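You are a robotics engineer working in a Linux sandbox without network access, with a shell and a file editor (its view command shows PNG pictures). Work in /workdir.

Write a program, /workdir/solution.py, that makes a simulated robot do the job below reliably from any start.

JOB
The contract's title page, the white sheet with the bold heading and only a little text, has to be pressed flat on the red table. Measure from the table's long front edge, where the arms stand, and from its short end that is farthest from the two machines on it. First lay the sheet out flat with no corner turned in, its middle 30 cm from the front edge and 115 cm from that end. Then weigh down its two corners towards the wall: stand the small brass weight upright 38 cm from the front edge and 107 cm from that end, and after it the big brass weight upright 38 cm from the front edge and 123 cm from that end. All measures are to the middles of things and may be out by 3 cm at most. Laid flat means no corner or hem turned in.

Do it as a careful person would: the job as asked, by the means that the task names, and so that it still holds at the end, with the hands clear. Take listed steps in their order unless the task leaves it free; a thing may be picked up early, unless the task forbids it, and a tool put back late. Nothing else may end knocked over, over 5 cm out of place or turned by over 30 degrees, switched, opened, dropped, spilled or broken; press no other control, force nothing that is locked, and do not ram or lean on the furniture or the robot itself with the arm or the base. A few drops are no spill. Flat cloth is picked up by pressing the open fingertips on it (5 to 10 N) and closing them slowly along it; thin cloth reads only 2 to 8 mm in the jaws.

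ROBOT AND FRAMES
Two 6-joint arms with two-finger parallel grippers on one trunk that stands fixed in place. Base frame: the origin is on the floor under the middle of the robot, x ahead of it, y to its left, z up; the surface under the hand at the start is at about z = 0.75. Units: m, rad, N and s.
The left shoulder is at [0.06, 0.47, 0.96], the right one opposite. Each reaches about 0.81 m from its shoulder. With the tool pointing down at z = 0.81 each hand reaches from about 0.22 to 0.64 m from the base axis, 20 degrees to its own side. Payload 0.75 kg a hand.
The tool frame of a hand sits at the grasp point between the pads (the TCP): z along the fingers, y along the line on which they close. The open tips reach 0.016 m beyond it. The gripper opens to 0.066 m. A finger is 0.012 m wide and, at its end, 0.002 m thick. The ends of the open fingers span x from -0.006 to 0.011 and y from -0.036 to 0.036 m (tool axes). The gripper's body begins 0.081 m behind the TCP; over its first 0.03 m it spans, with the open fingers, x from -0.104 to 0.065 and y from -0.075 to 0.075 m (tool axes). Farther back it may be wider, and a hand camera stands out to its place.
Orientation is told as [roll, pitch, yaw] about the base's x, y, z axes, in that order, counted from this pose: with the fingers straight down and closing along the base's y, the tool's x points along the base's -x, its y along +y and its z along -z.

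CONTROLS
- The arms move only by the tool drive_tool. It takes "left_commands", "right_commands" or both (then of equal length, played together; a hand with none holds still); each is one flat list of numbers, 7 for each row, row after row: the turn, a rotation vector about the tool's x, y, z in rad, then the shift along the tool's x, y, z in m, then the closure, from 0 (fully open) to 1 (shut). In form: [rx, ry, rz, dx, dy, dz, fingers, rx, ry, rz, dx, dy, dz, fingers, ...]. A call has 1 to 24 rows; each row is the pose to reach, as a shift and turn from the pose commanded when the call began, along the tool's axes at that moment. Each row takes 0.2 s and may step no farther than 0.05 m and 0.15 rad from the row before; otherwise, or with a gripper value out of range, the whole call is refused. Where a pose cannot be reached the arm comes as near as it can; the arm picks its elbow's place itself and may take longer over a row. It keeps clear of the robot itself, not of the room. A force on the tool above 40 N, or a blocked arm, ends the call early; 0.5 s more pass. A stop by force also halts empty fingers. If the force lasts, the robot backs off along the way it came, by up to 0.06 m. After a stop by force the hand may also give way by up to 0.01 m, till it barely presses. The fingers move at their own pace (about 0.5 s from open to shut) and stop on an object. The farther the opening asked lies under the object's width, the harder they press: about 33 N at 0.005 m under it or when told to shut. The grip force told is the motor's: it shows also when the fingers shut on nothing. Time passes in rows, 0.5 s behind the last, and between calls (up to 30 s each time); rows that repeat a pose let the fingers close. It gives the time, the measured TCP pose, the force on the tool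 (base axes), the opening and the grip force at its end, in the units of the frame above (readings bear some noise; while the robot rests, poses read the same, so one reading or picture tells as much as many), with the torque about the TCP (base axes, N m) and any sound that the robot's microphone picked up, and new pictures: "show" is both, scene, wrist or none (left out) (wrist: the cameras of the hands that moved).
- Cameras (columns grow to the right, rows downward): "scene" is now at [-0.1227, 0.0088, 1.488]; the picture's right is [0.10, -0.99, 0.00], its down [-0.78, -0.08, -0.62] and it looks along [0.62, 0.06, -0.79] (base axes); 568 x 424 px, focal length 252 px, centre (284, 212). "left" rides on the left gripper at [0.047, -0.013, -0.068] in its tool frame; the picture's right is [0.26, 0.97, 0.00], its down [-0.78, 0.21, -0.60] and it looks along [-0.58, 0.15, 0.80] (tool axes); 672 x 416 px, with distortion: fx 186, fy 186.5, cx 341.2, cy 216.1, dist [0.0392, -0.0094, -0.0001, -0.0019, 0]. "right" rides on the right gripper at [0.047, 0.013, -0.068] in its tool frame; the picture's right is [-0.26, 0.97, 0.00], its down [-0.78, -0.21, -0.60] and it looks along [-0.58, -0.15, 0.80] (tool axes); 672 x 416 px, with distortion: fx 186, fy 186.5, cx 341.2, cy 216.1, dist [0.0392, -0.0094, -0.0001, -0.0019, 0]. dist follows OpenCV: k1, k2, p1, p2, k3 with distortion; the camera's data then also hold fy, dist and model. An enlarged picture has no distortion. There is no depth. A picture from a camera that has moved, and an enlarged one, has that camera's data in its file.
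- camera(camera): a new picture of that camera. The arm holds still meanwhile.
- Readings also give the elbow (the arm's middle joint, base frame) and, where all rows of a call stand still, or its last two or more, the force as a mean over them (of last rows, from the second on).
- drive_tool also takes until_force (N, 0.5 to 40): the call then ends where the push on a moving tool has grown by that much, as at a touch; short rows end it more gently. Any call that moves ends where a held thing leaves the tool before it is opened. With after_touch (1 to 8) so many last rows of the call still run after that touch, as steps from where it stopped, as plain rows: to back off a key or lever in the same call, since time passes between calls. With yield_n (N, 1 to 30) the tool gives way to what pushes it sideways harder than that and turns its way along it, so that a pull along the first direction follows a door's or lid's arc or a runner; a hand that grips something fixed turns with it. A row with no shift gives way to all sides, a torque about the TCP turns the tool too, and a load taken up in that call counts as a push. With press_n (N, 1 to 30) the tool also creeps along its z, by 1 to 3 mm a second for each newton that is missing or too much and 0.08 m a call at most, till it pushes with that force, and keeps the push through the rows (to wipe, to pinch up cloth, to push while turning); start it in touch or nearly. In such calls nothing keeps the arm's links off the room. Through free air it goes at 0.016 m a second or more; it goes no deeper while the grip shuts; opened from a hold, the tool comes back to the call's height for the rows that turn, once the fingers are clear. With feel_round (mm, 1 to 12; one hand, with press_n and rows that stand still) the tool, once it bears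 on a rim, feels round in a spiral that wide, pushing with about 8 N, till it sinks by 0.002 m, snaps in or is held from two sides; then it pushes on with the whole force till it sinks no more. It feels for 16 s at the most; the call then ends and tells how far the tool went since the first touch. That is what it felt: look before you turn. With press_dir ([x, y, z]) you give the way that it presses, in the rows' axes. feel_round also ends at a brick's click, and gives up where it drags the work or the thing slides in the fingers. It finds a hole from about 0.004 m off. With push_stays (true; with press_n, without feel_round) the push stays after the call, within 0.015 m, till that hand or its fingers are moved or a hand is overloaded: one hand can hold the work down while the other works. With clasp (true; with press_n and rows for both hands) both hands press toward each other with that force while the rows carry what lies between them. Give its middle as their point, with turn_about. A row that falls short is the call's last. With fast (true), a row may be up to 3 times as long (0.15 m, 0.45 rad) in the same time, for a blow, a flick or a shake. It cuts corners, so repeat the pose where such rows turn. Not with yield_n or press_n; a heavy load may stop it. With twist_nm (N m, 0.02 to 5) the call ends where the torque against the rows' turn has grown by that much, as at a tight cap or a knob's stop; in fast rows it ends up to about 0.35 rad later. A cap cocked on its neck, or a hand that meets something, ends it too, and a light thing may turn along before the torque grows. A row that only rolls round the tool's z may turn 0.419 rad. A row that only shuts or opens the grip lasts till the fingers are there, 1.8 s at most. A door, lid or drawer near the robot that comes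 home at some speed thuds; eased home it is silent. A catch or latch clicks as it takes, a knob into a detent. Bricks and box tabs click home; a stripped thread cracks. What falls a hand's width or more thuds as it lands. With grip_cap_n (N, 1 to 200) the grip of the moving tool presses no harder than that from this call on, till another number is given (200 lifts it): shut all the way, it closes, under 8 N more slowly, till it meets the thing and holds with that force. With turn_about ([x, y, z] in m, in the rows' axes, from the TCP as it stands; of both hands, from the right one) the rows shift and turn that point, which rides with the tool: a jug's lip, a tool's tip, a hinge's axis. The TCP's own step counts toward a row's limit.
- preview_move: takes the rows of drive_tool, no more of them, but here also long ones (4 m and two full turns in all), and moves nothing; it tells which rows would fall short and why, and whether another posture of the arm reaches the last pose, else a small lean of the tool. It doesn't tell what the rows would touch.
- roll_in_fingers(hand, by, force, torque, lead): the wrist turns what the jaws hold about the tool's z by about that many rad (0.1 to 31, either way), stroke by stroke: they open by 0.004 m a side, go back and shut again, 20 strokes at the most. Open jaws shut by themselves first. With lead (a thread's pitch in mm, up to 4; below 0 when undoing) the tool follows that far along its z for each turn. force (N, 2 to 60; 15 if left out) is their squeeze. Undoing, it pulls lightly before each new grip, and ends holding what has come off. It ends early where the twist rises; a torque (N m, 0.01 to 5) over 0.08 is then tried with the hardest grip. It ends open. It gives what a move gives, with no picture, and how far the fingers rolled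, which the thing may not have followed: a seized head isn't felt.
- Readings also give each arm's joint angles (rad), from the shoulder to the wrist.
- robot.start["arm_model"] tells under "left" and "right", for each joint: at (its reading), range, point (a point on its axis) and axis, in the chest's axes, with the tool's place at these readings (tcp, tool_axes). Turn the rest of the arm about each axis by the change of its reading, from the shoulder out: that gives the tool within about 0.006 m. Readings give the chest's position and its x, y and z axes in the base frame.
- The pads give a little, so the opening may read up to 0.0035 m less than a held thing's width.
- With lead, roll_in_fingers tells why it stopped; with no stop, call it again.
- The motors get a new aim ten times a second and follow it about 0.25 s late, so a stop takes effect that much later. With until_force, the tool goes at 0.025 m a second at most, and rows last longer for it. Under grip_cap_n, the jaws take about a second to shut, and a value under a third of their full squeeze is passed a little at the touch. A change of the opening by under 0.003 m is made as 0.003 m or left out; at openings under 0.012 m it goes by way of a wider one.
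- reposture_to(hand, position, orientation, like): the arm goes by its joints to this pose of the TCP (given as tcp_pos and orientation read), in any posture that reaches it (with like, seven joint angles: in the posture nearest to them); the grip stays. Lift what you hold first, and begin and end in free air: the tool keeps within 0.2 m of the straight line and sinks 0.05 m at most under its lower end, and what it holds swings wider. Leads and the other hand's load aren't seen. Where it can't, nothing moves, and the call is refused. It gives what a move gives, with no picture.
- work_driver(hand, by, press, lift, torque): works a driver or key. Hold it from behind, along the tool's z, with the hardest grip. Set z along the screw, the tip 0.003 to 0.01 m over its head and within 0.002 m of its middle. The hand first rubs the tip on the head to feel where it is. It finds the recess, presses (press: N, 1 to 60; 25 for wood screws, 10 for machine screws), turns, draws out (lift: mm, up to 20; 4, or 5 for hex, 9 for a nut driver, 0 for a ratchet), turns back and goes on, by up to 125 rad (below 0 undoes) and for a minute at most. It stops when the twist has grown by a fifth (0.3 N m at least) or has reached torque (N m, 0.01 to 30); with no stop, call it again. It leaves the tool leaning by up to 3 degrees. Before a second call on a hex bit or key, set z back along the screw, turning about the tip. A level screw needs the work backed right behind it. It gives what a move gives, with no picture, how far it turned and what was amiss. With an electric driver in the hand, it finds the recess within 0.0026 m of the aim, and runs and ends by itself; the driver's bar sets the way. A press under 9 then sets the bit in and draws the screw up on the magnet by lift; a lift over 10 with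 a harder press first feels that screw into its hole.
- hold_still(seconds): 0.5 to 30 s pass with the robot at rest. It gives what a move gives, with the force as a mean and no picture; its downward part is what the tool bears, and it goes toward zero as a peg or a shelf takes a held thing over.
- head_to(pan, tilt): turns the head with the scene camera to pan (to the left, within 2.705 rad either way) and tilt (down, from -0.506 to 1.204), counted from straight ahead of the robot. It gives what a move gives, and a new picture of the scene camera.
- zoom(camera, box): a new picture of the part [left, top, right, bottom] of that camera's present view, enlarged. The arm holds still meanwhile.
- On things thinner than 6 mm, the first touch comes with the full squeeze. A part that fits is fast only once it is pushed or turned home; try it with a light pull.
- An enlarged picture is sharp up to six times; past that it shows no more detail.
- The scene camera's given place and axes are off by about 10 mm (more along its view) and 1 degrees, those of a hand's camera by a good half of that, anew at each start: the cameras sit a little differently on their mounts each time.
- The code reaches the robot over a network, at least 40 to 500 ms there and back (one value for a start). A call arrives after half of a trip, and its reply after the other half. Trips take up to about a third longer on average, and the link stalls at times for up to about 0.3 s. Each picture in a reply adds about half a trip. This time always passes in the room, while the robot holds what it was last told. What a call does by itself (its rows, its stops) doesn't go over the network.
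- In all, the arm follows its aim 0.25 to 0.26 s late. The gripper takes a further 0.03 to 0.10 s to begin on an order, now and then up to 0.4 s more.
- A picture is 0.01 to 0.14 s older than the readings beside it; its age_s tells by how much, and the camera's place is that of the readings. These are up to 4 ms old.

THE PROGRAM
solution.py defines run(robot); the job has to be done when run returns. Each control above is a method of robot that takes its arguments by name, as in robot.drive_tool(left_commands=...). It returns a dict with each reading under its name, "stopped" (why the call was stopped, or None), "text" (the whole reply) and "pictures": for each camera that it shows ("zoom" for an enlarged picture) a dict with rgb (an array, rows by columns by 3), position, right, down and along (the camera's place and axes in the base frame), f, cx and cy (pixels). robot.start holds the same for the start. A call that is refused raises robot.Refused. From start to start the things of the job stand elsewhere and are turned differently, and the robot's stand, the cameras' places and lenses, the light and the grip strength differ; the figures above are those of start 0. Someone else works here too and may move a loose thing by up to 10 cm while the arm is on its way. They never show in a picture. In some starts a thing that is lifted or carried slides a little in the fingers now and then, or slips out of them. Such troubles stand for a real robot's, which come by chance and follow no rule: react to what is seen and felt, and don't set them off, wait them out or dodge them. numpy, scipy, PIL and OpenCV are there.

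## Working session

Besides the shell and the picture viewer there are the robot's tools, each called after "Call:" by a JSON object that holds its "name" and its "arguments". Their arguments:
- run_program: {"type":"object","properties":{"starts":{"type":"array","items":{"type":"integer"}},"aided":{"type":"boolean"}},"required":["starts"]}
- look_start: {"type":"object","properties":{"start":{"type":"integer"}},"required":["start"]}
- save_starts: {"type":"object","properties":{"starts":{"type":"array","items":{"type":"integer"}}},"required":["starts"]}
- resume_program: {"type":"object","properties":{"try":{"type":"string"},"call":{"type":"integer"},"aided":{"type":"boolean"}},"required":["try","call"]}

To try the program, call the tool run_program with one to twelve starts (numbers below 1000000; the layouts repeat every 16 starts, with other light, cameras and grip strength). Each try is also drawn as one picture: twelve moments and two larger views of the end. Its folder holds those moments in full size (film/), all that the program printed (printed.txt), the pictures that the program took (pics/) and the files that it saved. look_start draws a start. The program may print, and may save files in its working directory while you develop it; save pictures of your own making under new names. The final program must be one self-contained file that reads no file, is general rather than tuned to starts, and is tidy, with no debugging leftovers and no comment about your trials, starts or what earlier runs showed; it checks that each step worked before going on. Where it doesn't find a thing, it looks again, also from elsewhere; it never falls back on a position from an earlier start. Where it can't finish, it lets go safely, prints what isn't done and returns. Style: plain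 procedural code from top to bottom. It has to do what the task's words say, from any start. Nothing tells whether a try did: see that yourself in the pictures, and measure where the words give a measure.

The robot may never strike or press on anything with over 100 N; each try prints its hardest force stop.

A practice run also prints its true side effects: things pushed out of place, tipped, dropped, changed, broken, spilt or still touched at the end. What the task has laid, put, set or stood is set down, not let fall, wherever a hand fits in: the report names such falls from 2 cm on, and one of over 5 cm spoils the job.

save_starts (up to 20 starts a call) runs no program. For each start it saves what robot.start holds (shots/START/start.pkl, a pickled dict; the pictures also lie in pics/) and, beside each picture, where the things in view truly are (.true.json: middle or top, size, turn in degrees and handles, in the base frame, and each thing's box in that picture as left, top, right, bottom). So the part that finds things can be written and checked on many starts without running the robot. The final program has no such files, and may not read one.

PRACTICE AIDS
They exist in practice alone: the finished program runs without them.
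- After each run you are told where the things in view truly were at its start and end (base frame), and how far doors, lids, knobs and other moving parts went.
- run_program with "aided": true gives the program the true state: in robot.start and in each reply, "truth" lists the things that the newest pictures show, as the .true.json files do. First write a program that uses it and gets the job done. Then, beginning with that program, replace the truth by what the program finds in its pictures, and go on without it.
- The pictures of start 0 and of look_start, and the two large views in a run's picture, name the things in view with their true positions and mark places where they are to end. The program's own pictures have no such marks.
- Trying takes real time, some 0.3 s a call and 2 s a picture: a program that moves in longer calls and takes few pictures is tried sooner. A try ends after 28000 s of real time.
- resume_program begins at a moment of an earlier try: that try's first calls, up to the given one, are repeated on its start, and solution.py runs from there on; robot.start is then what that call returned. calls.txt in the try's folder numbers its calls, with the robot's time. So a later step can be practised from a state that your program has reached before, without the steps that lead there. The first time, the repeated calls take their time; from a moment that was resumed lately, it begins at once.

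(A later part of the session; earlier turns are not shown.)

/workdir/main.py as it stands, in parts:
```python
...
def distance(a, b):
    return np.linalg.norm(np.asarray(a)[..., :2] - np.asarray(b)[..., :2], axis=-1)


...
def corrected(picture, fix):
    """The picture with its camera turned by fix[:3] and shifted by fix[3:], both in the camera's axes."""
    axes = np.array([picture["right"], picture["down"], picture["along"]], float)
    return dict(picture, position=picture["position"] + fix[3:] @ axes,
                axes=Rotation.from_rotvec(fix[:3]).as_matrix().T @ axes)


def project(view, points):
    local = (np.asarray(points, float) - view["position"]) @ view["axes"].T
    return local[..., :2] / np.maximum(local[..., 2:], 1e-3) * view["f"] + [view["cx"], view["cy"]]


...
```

Call:
{"name": "run_program", "arguments": {"starts": [0,1,2,5,8,9]}}

```text
start 0: the program ran to its end; ended at 68 s after 48 calls; force stops 0; side effects: none; picture: runs/013_start0/film.png
truly, at the start (base frame, m): title contract sheet middle [0.36, 0.34, 0.75], its own corners [[0.54, 0.317, 0.75], [0.442, 0.502, 0.75], [0.18, 0.363, 0.75], [0.278, 0.178, 0.75]], 100% lying open; hundred gram weight middle [0.271, 0.056, 0.767], turned -36.0 degrees; half kilo weight middle [0.274, -0.375, 0.779], turned 162.0 degrees; plain toilet roll middle [0.55, -0.04, 0.799], turned -150.0 degrees; plain toilet roll middle [0.54, -0.16, 0.799], turned 0.0 degrees; plain toilet roll middle [0.67, -0.045, 0.799], turned -80.0 degrees; plain toilet roll middle [0.66, -0.17, 0.799], turned 70.0 degrees; tissue strip middle [0.72, 0.465, 0.75], its own corners [[0.572, 0.411, 0.75], [0.872, 0.421, 0.75], [0.868, 0.519, 0.75], [0.568, 0.509, 0.75]], 100% lying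 open
truly, at the end (base frame, m): title contract sheet middle [0.36, 0.34, 0.75], its own corners [[0.54, 0.317, 0.75], [0.442, 0.502, 0.75], [0.18, 0.363, 0.75], [0.278, 0.178, 0.75]], 100% lying open; hundred gram weight middle [0.271, 0.056, 0.767], turned -36.0 degrees; half kilo weight middle [0.274, -0.375, 0.779], turned 162.0 degrees; plain toilet roll middle [0.54, -0.16, 0.799], turned 0.0 degrees; plain toilet roll middle [0.55, -0.04, 0.799], turned -150.0 degrees; middle contract sheet middle [0.456, 0.687, 0.751], its own corners [[0.42, 0.509, 0.751], [0.612, 0.594, 0.751], [0.492, 0.865, 0.75], [0.3, 0.78, 0.75]], 100% lying open; last contract sheet middle [0.462, 0.69, 0.75], its own corners [[0.455, 0.508, 0.75], [0.631, 0.623, 0.75], [0.469, 0.872, 0.75], [0.293, 0.757, 0.75]], 100% lying open; tissue strip middle [0.72, 0.465, 0.75], its own corners [[0.572, 0.411, 0.75], [0.872, 0.421, 0.75], [0.868, 0.519, 0.75], [0.568, 0.509, 0.75]], 100% lying open; plain toilet roll middle [0.66, -0.17, 0.799], turned 70.0 degrees; plain toilet roll middle [0.67, -0.045, 0.799], turned -80.0 degrees; roll wrapper turntable middle [0.64, -0.39, 0.807], turned to 0.0 degrees (shut 0.0, open 360.0); wrapped toilet roll middle [0.8, 0.34, 0.799], turned -40.0 degrees; plain toilet roll middle [0.79, -0.16, 0.799], turned 140.0 degrees; rucksack middle [0.685, 0.956, 0.967], turned 4.0 degrees; wrapped toilet roll middle [0.8, 0.22, 0.799], turned -65.0 degrees; roll wrapper crank middle [0.596, -0.575, 0.923], turned to 0.0 degrees (shut 0.0, open 360.0)
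truly, parts that move: roll wrapper turntable turns from 0 (shut) to 360 (open) degrees: 0 at the start, 0 to 0 on the way, 0 at the end; roll wrapper crank turns from 0 (shut) to 360 (open) degrees: 0 at the start, 0 to 0 on the way, 0 at the end

start 1: the program ran to its end; ended at 54 s after 49 calls; force stops 0; side effects: none; picture: runs/013_start1/film.png
truly, at the start (base frame, m): title contract sheet middle [0.36, 0.34, 0.75], its own corners [[0.54, 0.317, 0.75], [0.442, 0.502, 0.75], [0.18, 0.363, 0.75], [0.278, 0.178, 0.75]], 100% lying open; hundred gram weight middle [0.243, 0.135, 0.767], turned 146.0 degrees; half kilo weight middle [0.229, -0.312, 0.779], turned -17.0 degrees; plain toilet roll middle [0.55, -0.04, 0.799], turned -150.0 degrees; plain toilet roll middle [0.54, -0.16, 0.799], turned 0.0 degrees
truly, at the end (base frame, m): title contract sheet middle [0.36, 0.34, 0.75], its own corners [[0.54, 0.317, 0.75], [0.442, 0.502, 0.75], [0.18, 0.363, 0.75], [0.278, 0.178, 0.75]], 100% lying open; hundred gram weight middle [0.243, 0.135, 0.767], turned 146.0 degrees; half kilo weight middle [0.229, -0.312, 0.779], turned -17.0 degrees; plain toilet roll middle [0.54, -0.16, 0.799], turned 0.0 degrees; plain toilet roll middle [0.55, -0.04, 0.799], turned -150.0 degrees; middle contract sheet middle [0.456, 0.687, 0.751], its own corners [[0.42, 0.509, 0.751], [0.612, 0.594, 0.751], [0.492, 0.865, 0.75], [0.3, 0.78, 0.75]], 100% lying open; last contract sheet middle [0.462, 0.69, 0.75], its own corners [[0.455, 0.508, 0.75], [0.631, 0.623, 0.75], [0.469, 0.872, 0.75], [0.293, 0.757, 0.75]], 100% lying open; tissue strip middle [0.72, 0.465, 0.75], its own corners [[0.572, 0.411, 0.75], [0.872, 0.421, 0.75], [0.868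, 0.519, 0.75], [0.568, 0.509, 0.75]], 100% lying open; plain toilet roll middle [0.66, -0.17, 0.799], turned 70.0 degrees; plain toilet roll middle [0.67, -0.045, 0.799], turned -80.0 degrees; roll wrapper turntable middle [0.64, -0.39, 0.807], turned to 0.0 degrees (shut 0.0, open 360.0); wrapped toilet roll middle [0.8, 0.34, 0.799], turned -40.0 degrees; plain toilet roll middle [0.79, -0.16, 0.799], turned 140.0 degrees; rucksack middle [0.685, 0.956, 0.967], turned 4.0 degrees; wrapped toilet roll middle [0.8, 0.22, 0.799], turned -65.0 degrees; roll wrapper crank middle [0.596, -0.575, 0.923], turned to 0.0 degrees (shut 0.0, open 360.0)
truly, parts that move: roll wrapper turntable turns from 0 (shut) to 360 (open) degrees: 0 at the start, 0 to 0 on the way, 0 at the end; roll wrapper crank turns from 0 (shut) to 360 (open) degrees: 0 at the start, 0 to 0 on the way, 0 at the end

start 2: the program ran to its end; ended at 55 s after 48 calls; force stops 0; side effects: none; picture: runs/013_start2/film.png
truly, at the start (base frame, m): title contract sheet middle [0.41, 0.34, 0.75], its own corners [[0.59, 0.317, 0.75], [0.492, 0.502, 0.75], [0.23, 0.363, 0.75], [0.328, 0.178, 0.75]], 100% lying open; hundred gram weight middle [0.299, 0.111, 0.767], turned 88.0 degrees; half kilo weight middle [0.274, -0.178, 0.779], turned 77.0 degrees; plain toilet roll middle [0.6, -0.04, 0.799], turned -150.0 degrees; plain toilet roll middle [0.59, -0.16, 0.799], turned 0.0 degrees; plain toilet roll middle [0.72, -0.045, 0.799], turned -80.0 degrees; plain toilet roll middle [0.71, -0.17, 0.799], turned 70.0 degrees
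truly, at the end (base frame, m): title contract sheet middle [0.41, 0.34, 0.75], its own corners [[0.59, 0.317, 0.75], [0.492, 0.502, 0.75], [0.23, 0.363, 0.75], [0.328, 0.178, 0.75]], 100% lying open; hundred gram weight middle [0.299, 0.111, 0.767], turned 88.0 degrees; half kilo weight middle [0.274, -0.178, 0.779], turned 77.0 degrees; plain toilet roll middle [0.59, -0.16, 0.799], turned 0.0 degrees; middle contract sheet middle [0.506, 0.687, 0.751], its own corners [[0.47, 0.509, 0.751], [0.662, 0.594, 0.751], [0.542, 0.865, 0.75], [0.35, 0.78, 0.75]], 100% lying open; last contract sheet middle [0.512, 0.69, 0.75], its own corners [[0.505, 0.508, 0.75], [0.681, 0.623, 0.75], [0.519, 0.872, 0.75], [0.343, 0.757, 0.75]], 100% lying open; plain toilet roll middle [0.6, -0.04, 0.799], turned -150.0 degrees; tissue strip middle [0.77, 0.465, 0.75], its own corners [[0.622, 0.411, 0.75], [0.922, 0.421, 0.75], [0.918, 0.519, 0.75], [0.618, 0.509, 0.75]], 100% lying open; plain toilet roll middle [0.71, -0.17, 0.799], turned 70.0 degrees; plain toilet roll middle [0.72, -0.045, 0.799], turned -80.0 degrees; roll wrapper turntable middle [0.69, -0.39, 0.807], turned to 0.0 degrees (shut 0.0, open 360.0); wrapped toilet roll middle [0.85, 0.34, 0.799], turned -40.0 degrees
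truly, parts that move: roll wrapper turntable turns from 0 (shut) to 360 (open) degrees: 0 at the start, 0 to 0 on the way, 0 at the end

start 5: the program ran to its end; ended at 77 s after 50 calls; force stops 0; side effects: none; picture: runs/013_start5/film.png
truly, at the start (base frame, m): title contract sheet middle [0.36, 0.39, 0.75], its own corners [[0.54, 0.367, 0.75], [0.442, 0.552, 0.75], [0.18, 0.413, 0.75], [0.278, 0.228, 0.75]], 100% lying open; hundred gram weight middle [0.279, 0.086, 0.767], turned 1.0 degrees; half kilo weight middle [0.297, -0.337, 0.779], turned 95.0 degrees; plain toilet roll middle [0.55, 0.01, 0.799], turned -150.0 degrees; plain toilet roll middle [0.54, -0.11, 0.799], turned 0.0 degrees; tissue strip middle [0.72, 0.515, 0.75], its own corners [[0.572, 0.461, 0.75], [0.872, 0.471, 0.75], [0.868, 0.569, 0.75], [0.568, 0.559, 0.75]], 100% lying open; wrapped toilet roll middle [0.8, 0.39, 0.799], turned -40.0 degrees; wrapped toilet roll middle [0.8, 0.27, 0.799], turned -65.0 degrees
truly, at the end (base frame, m): title contract sheet middle [0.36, 0.39, 0.75], its own corners [[0.54, 0.367, 0.75], [0.442, 0.552, 0.75], [0.18, 0.413, 0.75], [0.278, 0.228, 0.75]], 100% lying open; hundred gram weight middle [0.279, 0.086, 0.767], turned 1.0 degrees; half kilo weight middle [0.297, -0.337, 0.779], turned 95.0 degrees; plain toilet roll middle [0.54, -0.11, 0.799], turned 0.0 degrees; tissue strip middle [0.72, 0.515, 0.75], its own corners [[0.572, 0.461, 0.75], [0.872, 0.471, 0.75], [0.868, 0.569, 0.75], [0.568, 0.559, 0.75]], 100% lying open; plain toilet roll middle [0.55, 0.01, 0.799], turned -150.0 degrees; middle contract sheet middle [0.456, 0.737, 0.751], its own corners [[0.42, 0.559, 0.751], [0.612, 0.644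, 0.751], [0.492, 0.915, 0.75], [0.3, 0.83, 0.75]], 100% lying open; last contract sheet middle [0.462, 0.74, 0.75], its own corners [[0.455, 0.558, 0.75], [0.631, 0.673, 0.75], [0.469, 0.922, 0.75], [0.293, 0.807, 0.75]], 100% lying open; plain toilet roll middle [0.66, -0.12, 0.799], turned 70.0 degrees; wrapped toilet roll middle [0.8, 0.39, 0.799], turned -40.0 degrees; roll wrapper turntable middle [0.64, -0.34, 0.807], turned to 0.0 degrees (shut 0.0, open 360.0); plain toilet roll middle [0.67, 0.005, 0.799], turned -80.0 degrees; roll wrapper crank middle [0.596, -0.525, 0.923], turned to 0.0 degrees (shut 0.0, open 360.0); wrapped toilet roll middle [0.8, 0.27, 0.799], turned -65.0 degrees; plain toilet roll middle [0.79, -0.11, 0.799], turned 140.0 degrees
truly, parts that move: roll wrapper turntable turns from 0 (shut) to 360 (open) degrees: 0 at the start, 0 to 0 on the way, 0 at the end; roll wrapper crank turns from 0 (shut) to 360 (open) degrees: 0 at the start, 0 to 0 on the way, 0 at the end

start 8: the program ran to its end; ended at 67 s after 51 calls; force stops 0; side effects: none; picture: runs/013_start8/film.png
truly, at the start (base frame, m): title contract sheet middle [0.36, 0.29, 0.75], its own corners [[0.54, 0.267, 0.75], [0.442, 0.452, 0.75], [0.18, 0.313, 0.75], [0.278, 0.128, 0.75]], 100% lying open; hundred gram weight middle [0.227, 0.043, 0.767], turned 44.0 degrees; half kilo weight middle [0.248, -0.294, 0.779], turned -10.0 degrees; plain toilet roll middle [0.55, -0.09, 0.799], turned -150.0 degrees; plain toilet roll middle [0.54, -0.21, 0.799], turned 0.0 degrees
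truly, at the end (base frame, m): title contract sheet middle [0.36, 0.29, 0.75], its own corners [[0.54, 0.267, 0.75], [0.442, 0.452, 0.75], [0.18, 0.313, 0.75], [0.278, 0.128, 0.75]], 100% lying open; hundred gram weight middle [0.227, 0.043, 0.767], turned 44.0 degrees; half kilo weight middle [0.248, -0.294, 0.779], turned -10.0 degrees; plain toilet roll middle [0.54, -0.21, 0.799], turned 0.0 degrees; plain toilet roll middle [0.55, -0.09, 0.799], turned -150.0 degrees; last contract sheet middle [0.462, 0.64, 0.75], its own corners [[0.455, 0.458, 0.75], [0.631, 0.573, 0.75], [0.469, 0.822, 0.75], [0.293, 0.707, 0.75]], 100% lying open; middle contract sheet middle [0.456, 0.637, 0.751], its own corners [[0.42, 0.459, 0.751], [0.612, 0.544, 0.751], [0.492, 0.815, 0.75], [0.3, 0.73, 0.75]], 100% lying open; tissue strip middle [0.72, 0.415, 0.75], its own corners [[0.572, 0.361, 0.75], [0.872, 0.371, 0.75], [0.868, 0.469, 0.75], [0.568, 0.459, 0.75]], 100% lying open; plain toilet roll middle [0.66, -0.22, 0.799], turned 70.0 degrees; plain toilet roll middle [0.67, -0.095, 0.799], turned -80.0 degrees; rucksack middle [0.685, 0.906, 0.967], turned 4.0 degrees; wrapped toilet roll middle [0.8, 0.29, 0.799], turned -40.0 degrees; roll wrapper turntable middle [0.64, -0.44, 0.807], turned to 0.0 degrees (shut 0.0, open 360.0); plain toilet roll middle [0.79, -0.21, 0.799], turned 140.0 degrees; plain toilet roll middle [0.8, -0.09, 0.799], turned -10.0 degrees
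truly, parts that move: roll wrapper turntable turns from 0 (shut) to 360 (open) degrees: 0 at the start, 0 to 0 on the way, 0 at the end

start 9: the program ran to its end; ended at 54 s after 49 calls; force stops 0; side effects: none; picture: runs/013_start9/film.png
truly, at the start (base frame, m): title contract sheet middle [0.36, 0.34, 0.75], its own corners [[0.54, 0.317, 0.75], [0.442, 0.502, 0.75], [0.18, 0.363, 0.75], [0.278, 0.178, 0.75]], 100% lying open; hundred gram weight middle [0.268, 0.084, 0.767], turned -123.0 degrees; half kilo weight middle [0.272, -0.243, 0.779], turned 57.0 degrees; plain toilet roll middle [0.55, -0.04, 0.799], turned -150.0 degrees; plain toilet roll middle [0.54, -0.16, 0.799], turned 0.0 degrees
truly, at the end (base frame, m): title contract sheet middle [0.36, 0.34, 0.75], its own corners [[0.54, 0.317, 0.75], [0.442, 0.502, 0.75], [0.18, 0.363, 0.75], [0.278, 0.178, 0.75]], 100% lying open; hundred gram weight middle [0.268, 0.084, 0.767], turned -123.0 degrees; half kilo weight middle [0.272, -0.243, 0.779], turned 57.0 degrees; plain toilet roll middle [0.54, -0.16, 0.799], turned 0.0 degrees; plain toilet roll middle [0.55, -0.04, 0.799], turned -150.0 degrees; middle contract sheet middle [0.456, 0.687, 0.751], its own corners [[0.42, 0.509, 0.751], [0.612, 0.594, 0.751], [0.492, 0.865, 0.75], [0.3, 0.78, 0.75]], 100% lying open; last contract sheet middle [0.462, 0.69, 0.75], its own corners [[0.455, 0.508, 0.75], [0.631, 0.623, 0.75], [0.469, 0.872, 0.75], [0.293, 0.757, 0.75]], 100% lying open; tissue strip middle [0.72, 0.465, 0.75], its own corners [[0.572, 0.411, 0.75], [0.872, 0.421, 0.75], [0.868, 0.519, 0.75], [0.568, 0.509, 0.75]], 100% lying open; plain toilet roll middle [0.66, -0.17, 0.799], turned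 70.0 degrees; plain toilet roll middle [0.67, -0.045, 0.799], turned -80.0 degrees; wrapped toilet roll middle [0.8, 0.34, 0.799], turned -40.0 degrees; roll wrapper turntable middle [0.64, -0.39, 0.807], turned to 0.0 degrees (shut 0.0, open 360.0); plain toilet roll middle [0.79, -0.16, 0.799], turned 140.0 degrees; rucksack middle [0.685, 0.956, 0.967], turned 4.0 degrees; wrapped toilet roll middle [0.8, 0.22, 0.799], turned -65.0 degrees
truly, parts that move: roll wrapper turntable turns from 0 (shut) to 360 (open) degrees: 0 at the start, 0 to 0 on the way, 0 at the end
```

```bash
cd /workdir && cat > t6.py <<'E'
import pickle,cv2,numpy as np,glob
ims=[]
for s in (0,1,2,5,8,9):
    o=pickle.load(open(f'runs/013_start{s}/out.pkl','rb'))
    for hand in ('left','right'):
        a,ra,b,rb=o[hand]
        d=np.abs(cv2.GaussianBlur(np.float32(a['rgb']),(0,0),1)-cv2.GaussianBlur(np.float32(b['rgb']),(0,0),1)).max(-1)
        ims.append(np.hstack([a['rgb'],np.uint8(np.dstack([np.clip(d*5,0,255)]*3))]))
m=np.vstack([np.hstack(ims[i:i+2]) for i in range(0,12,2)])
cv2.imwrite('pics/a.png',cv2.resize(m[...,::-1],None,fx=.45,fy=.45,interpolation=cv2.INTER_AREA))
ims=[]
for s in (0,2,5):
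    o=pickle.load(open(f'runs/013_start{s}/out.pkl','rb'))
    ims.append(np.hstack([h[0]['rgb'] for h in o['hover']]))
    print([(h[0]['f'],h[0]['cx'],h[0]['cy'],h[0]['rgb'].shape) for h in o['hover']][:1])
cv2.imwrite('pics/b.png',cv2.resize(np.vstack(ims)[...,::-1],None,fx=.5,fy=.5,interpolation=cv2.INTER_AREA))
E
python3 t6.py
```

```text
[(179.2, 336.8, 217.2, (416, 672, 3))]
[(179.2, 336.8, 217.2, (416, 672, 3))]
[(179.2, 336.8, 217.2, (416, 672, 3))]
```

View /workdir/pics/a.png

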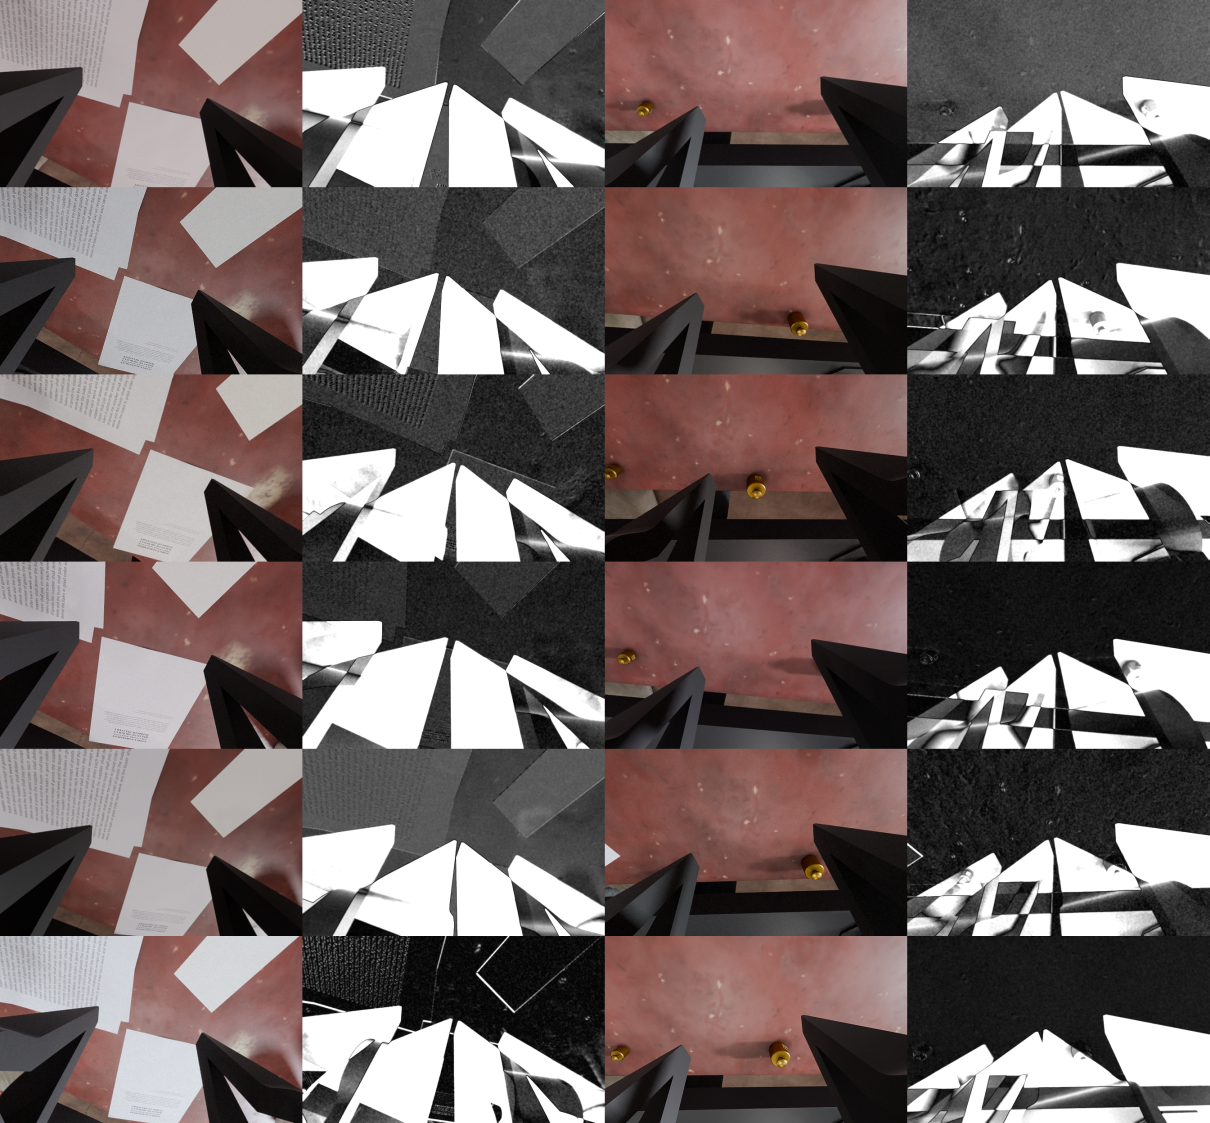

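View /workdir/pics/b.png

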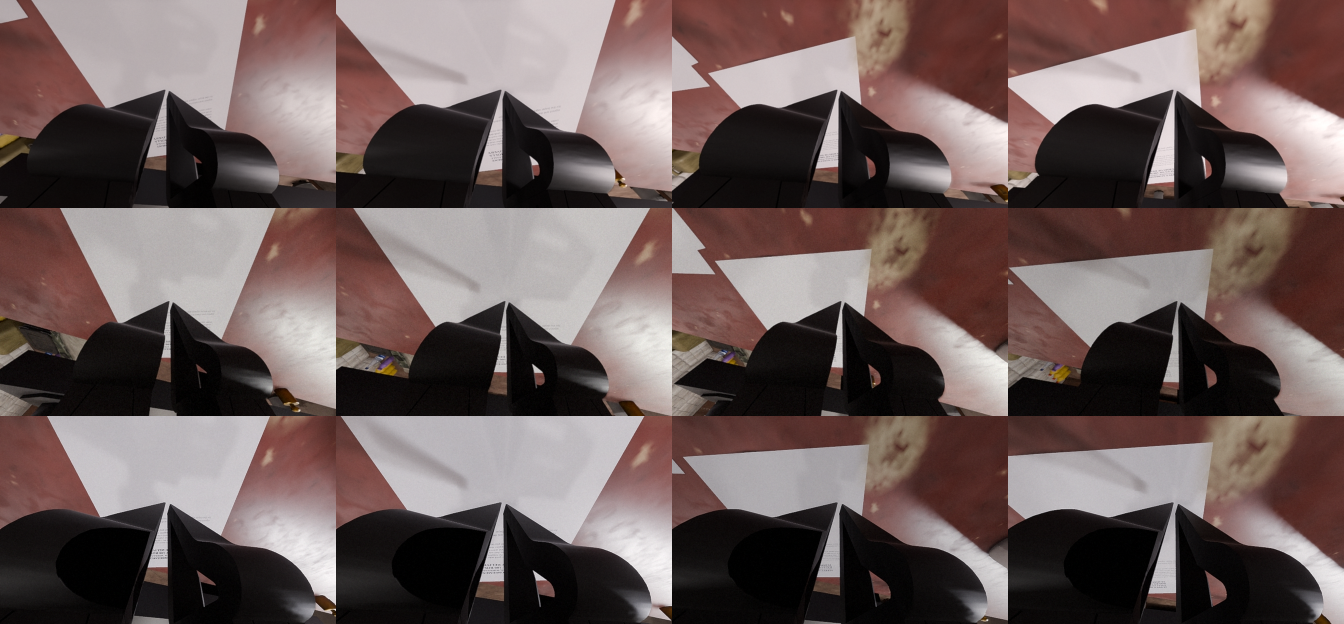

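```bash
cd /workdir && cat > t7.py <<'E'
import pickle,cv2,numpy as np
exec(open('main.py').read())
np.set_printoptions(precision=4,suppress=True,linewidth=150)
TIP_CORNER=np.array([0.006,0.033,0.016])
def corners(opened,shut,pos,aim):
    a,b=(cv2.GaussianBlur(np.float32(p["rgb"][...,0]),(0,0),1)+1 for p in (opened,shut))
    uncovered=np.uint8(b*np.median((a/b)[:100])-a>20)
    pixels=np.argwhere(cv2.morphologyEx(uncovered,cv2.MORPH_OPEN,np.ones((5,5))))[:,::-1]+0.5
    view=corrected(opened,np.zeros(6))
    out=[]
    for side in (-1,1):
        corner=TIP_CORNER*[1,side,1]
        exp,beyond=project(view,pos+aim.apply([corner,corner+[0.001,-0.001*side,0.001]]))
        near=pixels[distance(pixels,exp)<70]
        out.append((corner,exp,near[(near@(beyond-exp)).argmax()]))
    return out
tiles=[]
for hand in ('left','right'):
  for s in (0,1,2,5,8,9):
    o=pickle.load(open(f'runs/013_start{s}/out.pkl','rb'))
    a,ra,b,rb=o[hand]
    aim=Rotation.from_matrix(ra['rot'])
    c=corners(a,b,ra['tcp'],aim)
    pts=ra['tcp']+aim.apply([k[0] for k in c]); seen=np.array([k[2] for k in c])
    r=least_squares(lambda fix: np.append((project(corrected(a,fix),pts)-seen).ravel()/1.0, fix/[.01,.01,.01,.005,.005,.007]),np.zeros(6),x_scale=0.01)
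    print(hand,s,a['f'],round(ra['width'],4),[(k[2]-k[1]).round(0) for k in c],r.x,r.fun[:4].round(1), aim.inv().apply(np.array(a['position'])-ra['tcp']))
    im=a['rgb'].copy()
    for k in c:
        cv2.circle(im,tuple(int(v) for v in k[1]),3,(0,255,0),1);cv2.circle(im,tuple(int(v) for v in k[2]),3,(255,255,0),1)
    tiles.append(im[110:310,130:540])
cv2.imwrite('pics/a.png',np.vstack([np.hstack(tiles[i:i+3]) for i in range(0,12,3)])[...,::-1])
E
python3 t7.py
```

```text
left 0 377.9 0.066 [array([-17., -14.]), array([-2., -9.])] [-0.0008  0.0008 -0.      0.002   0.0017  0.0047] [ 0.  0. -0. -0.] [ 0.0469 -0.0121 -0.0681]
left 1 377.9 0.0661 [array([-40., -10.]), array([-26.,  -3.])] [ 0.0009  0.0054 -0.0119  0.0074  0.0008  0.0039] [-0.1  0.4  0.1 -0.5] [ 0.0474 -0.0133 -0.068 ]
left 2 377.9 0.066 [array([2., 0.]), array([5., 3.])] [ 0.001   0.0009 -0.0065 -0.0009 -0.0006  0.0014] [-0.   0.2  0.  -0.3] [ 0.047  -0.0131 -0.0684]
left 5 377.9 0.066 [array([-31., -32.]), array([  4., -21.])] [-0.0018  0.0006  0.0016  0.0027  0.0037  0.0107] [ 0.1 -0.  -0.1  0.1] [ 0.0469 -0.0133 -0.0685]
left 8 377.9 0.0659 [array([-0., -1.]), array([11.,  5.])] [ 0.0014  0.0011 -0.0096 -0.0013 -0.0011  0.0045] [-0.1  0.3  0.  -0.4] [ 0.0483 -0.0129 -0.0679]
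left 9 377.9 0.0659 [array([25., -5.]), array([-16., -14.])] [-0.0018  0.0001  0.0004 -0.0008  0.0054 -0.0159] [-0.2 -0.   0.2  0.1] [ 0.0455 -0.0111 -0.0654]
right 0 377.9 0.066 [array([4., 6.]), array([14.,  3.])] [ 0.0009 -0.0014  0.0035 -0.002  -0.0016  0.0033] [-0.  -0.1 -0.   0.1] [ 0.0473  0.0125 -0.0679]
right 1 377.9 0.0661 [array([-2.,  4.]), array([0., 1.])] [ 0.001  -0.001   0.0063  0.0003 -0.0007  0.0012] [-0.  -0.2  0.   0.2] [ 0.0477  0.0125 -0.0681]
right 2 377.9 0.066 [array([ 28., -10.]), array([ 2., -7.])] [-0.0004 -0.0037  0.008  -0.0041  0.004  -0.0106] [-0.2 -0.3  0.2  0.3] [ 0.0475  0.0123 -0.068 ]
right 5 377.9 0.066 [array([2., 4.]), array([-8.,  6.])] [ 0.0005 -0.0001  0.0015  0.0007 -0.0006 -0.0036] [-0.  -0.1  0.   0. ] [ 0.0474  0.0124 -0.068 ]
right 8 377.9 0.0659 [array([-13.,   1.]), array([-1., -2.])] [ 0.0001  0.0008  0.0001  0.0017 -0.0006  0.0044] [ 0. -0. -0.  0.] [ 0.048   0.0127 -0.0682]
right 9 377.9 0.0659 [array([-32.,  13.]), array([-27.,  11.])] [ 0.0017  0.0021  0.0048  0.0068 -0.0031  0.0028] [ 0.  -0.2  0.   0.1] [ 0.047   0.0131 -0.0682]
```

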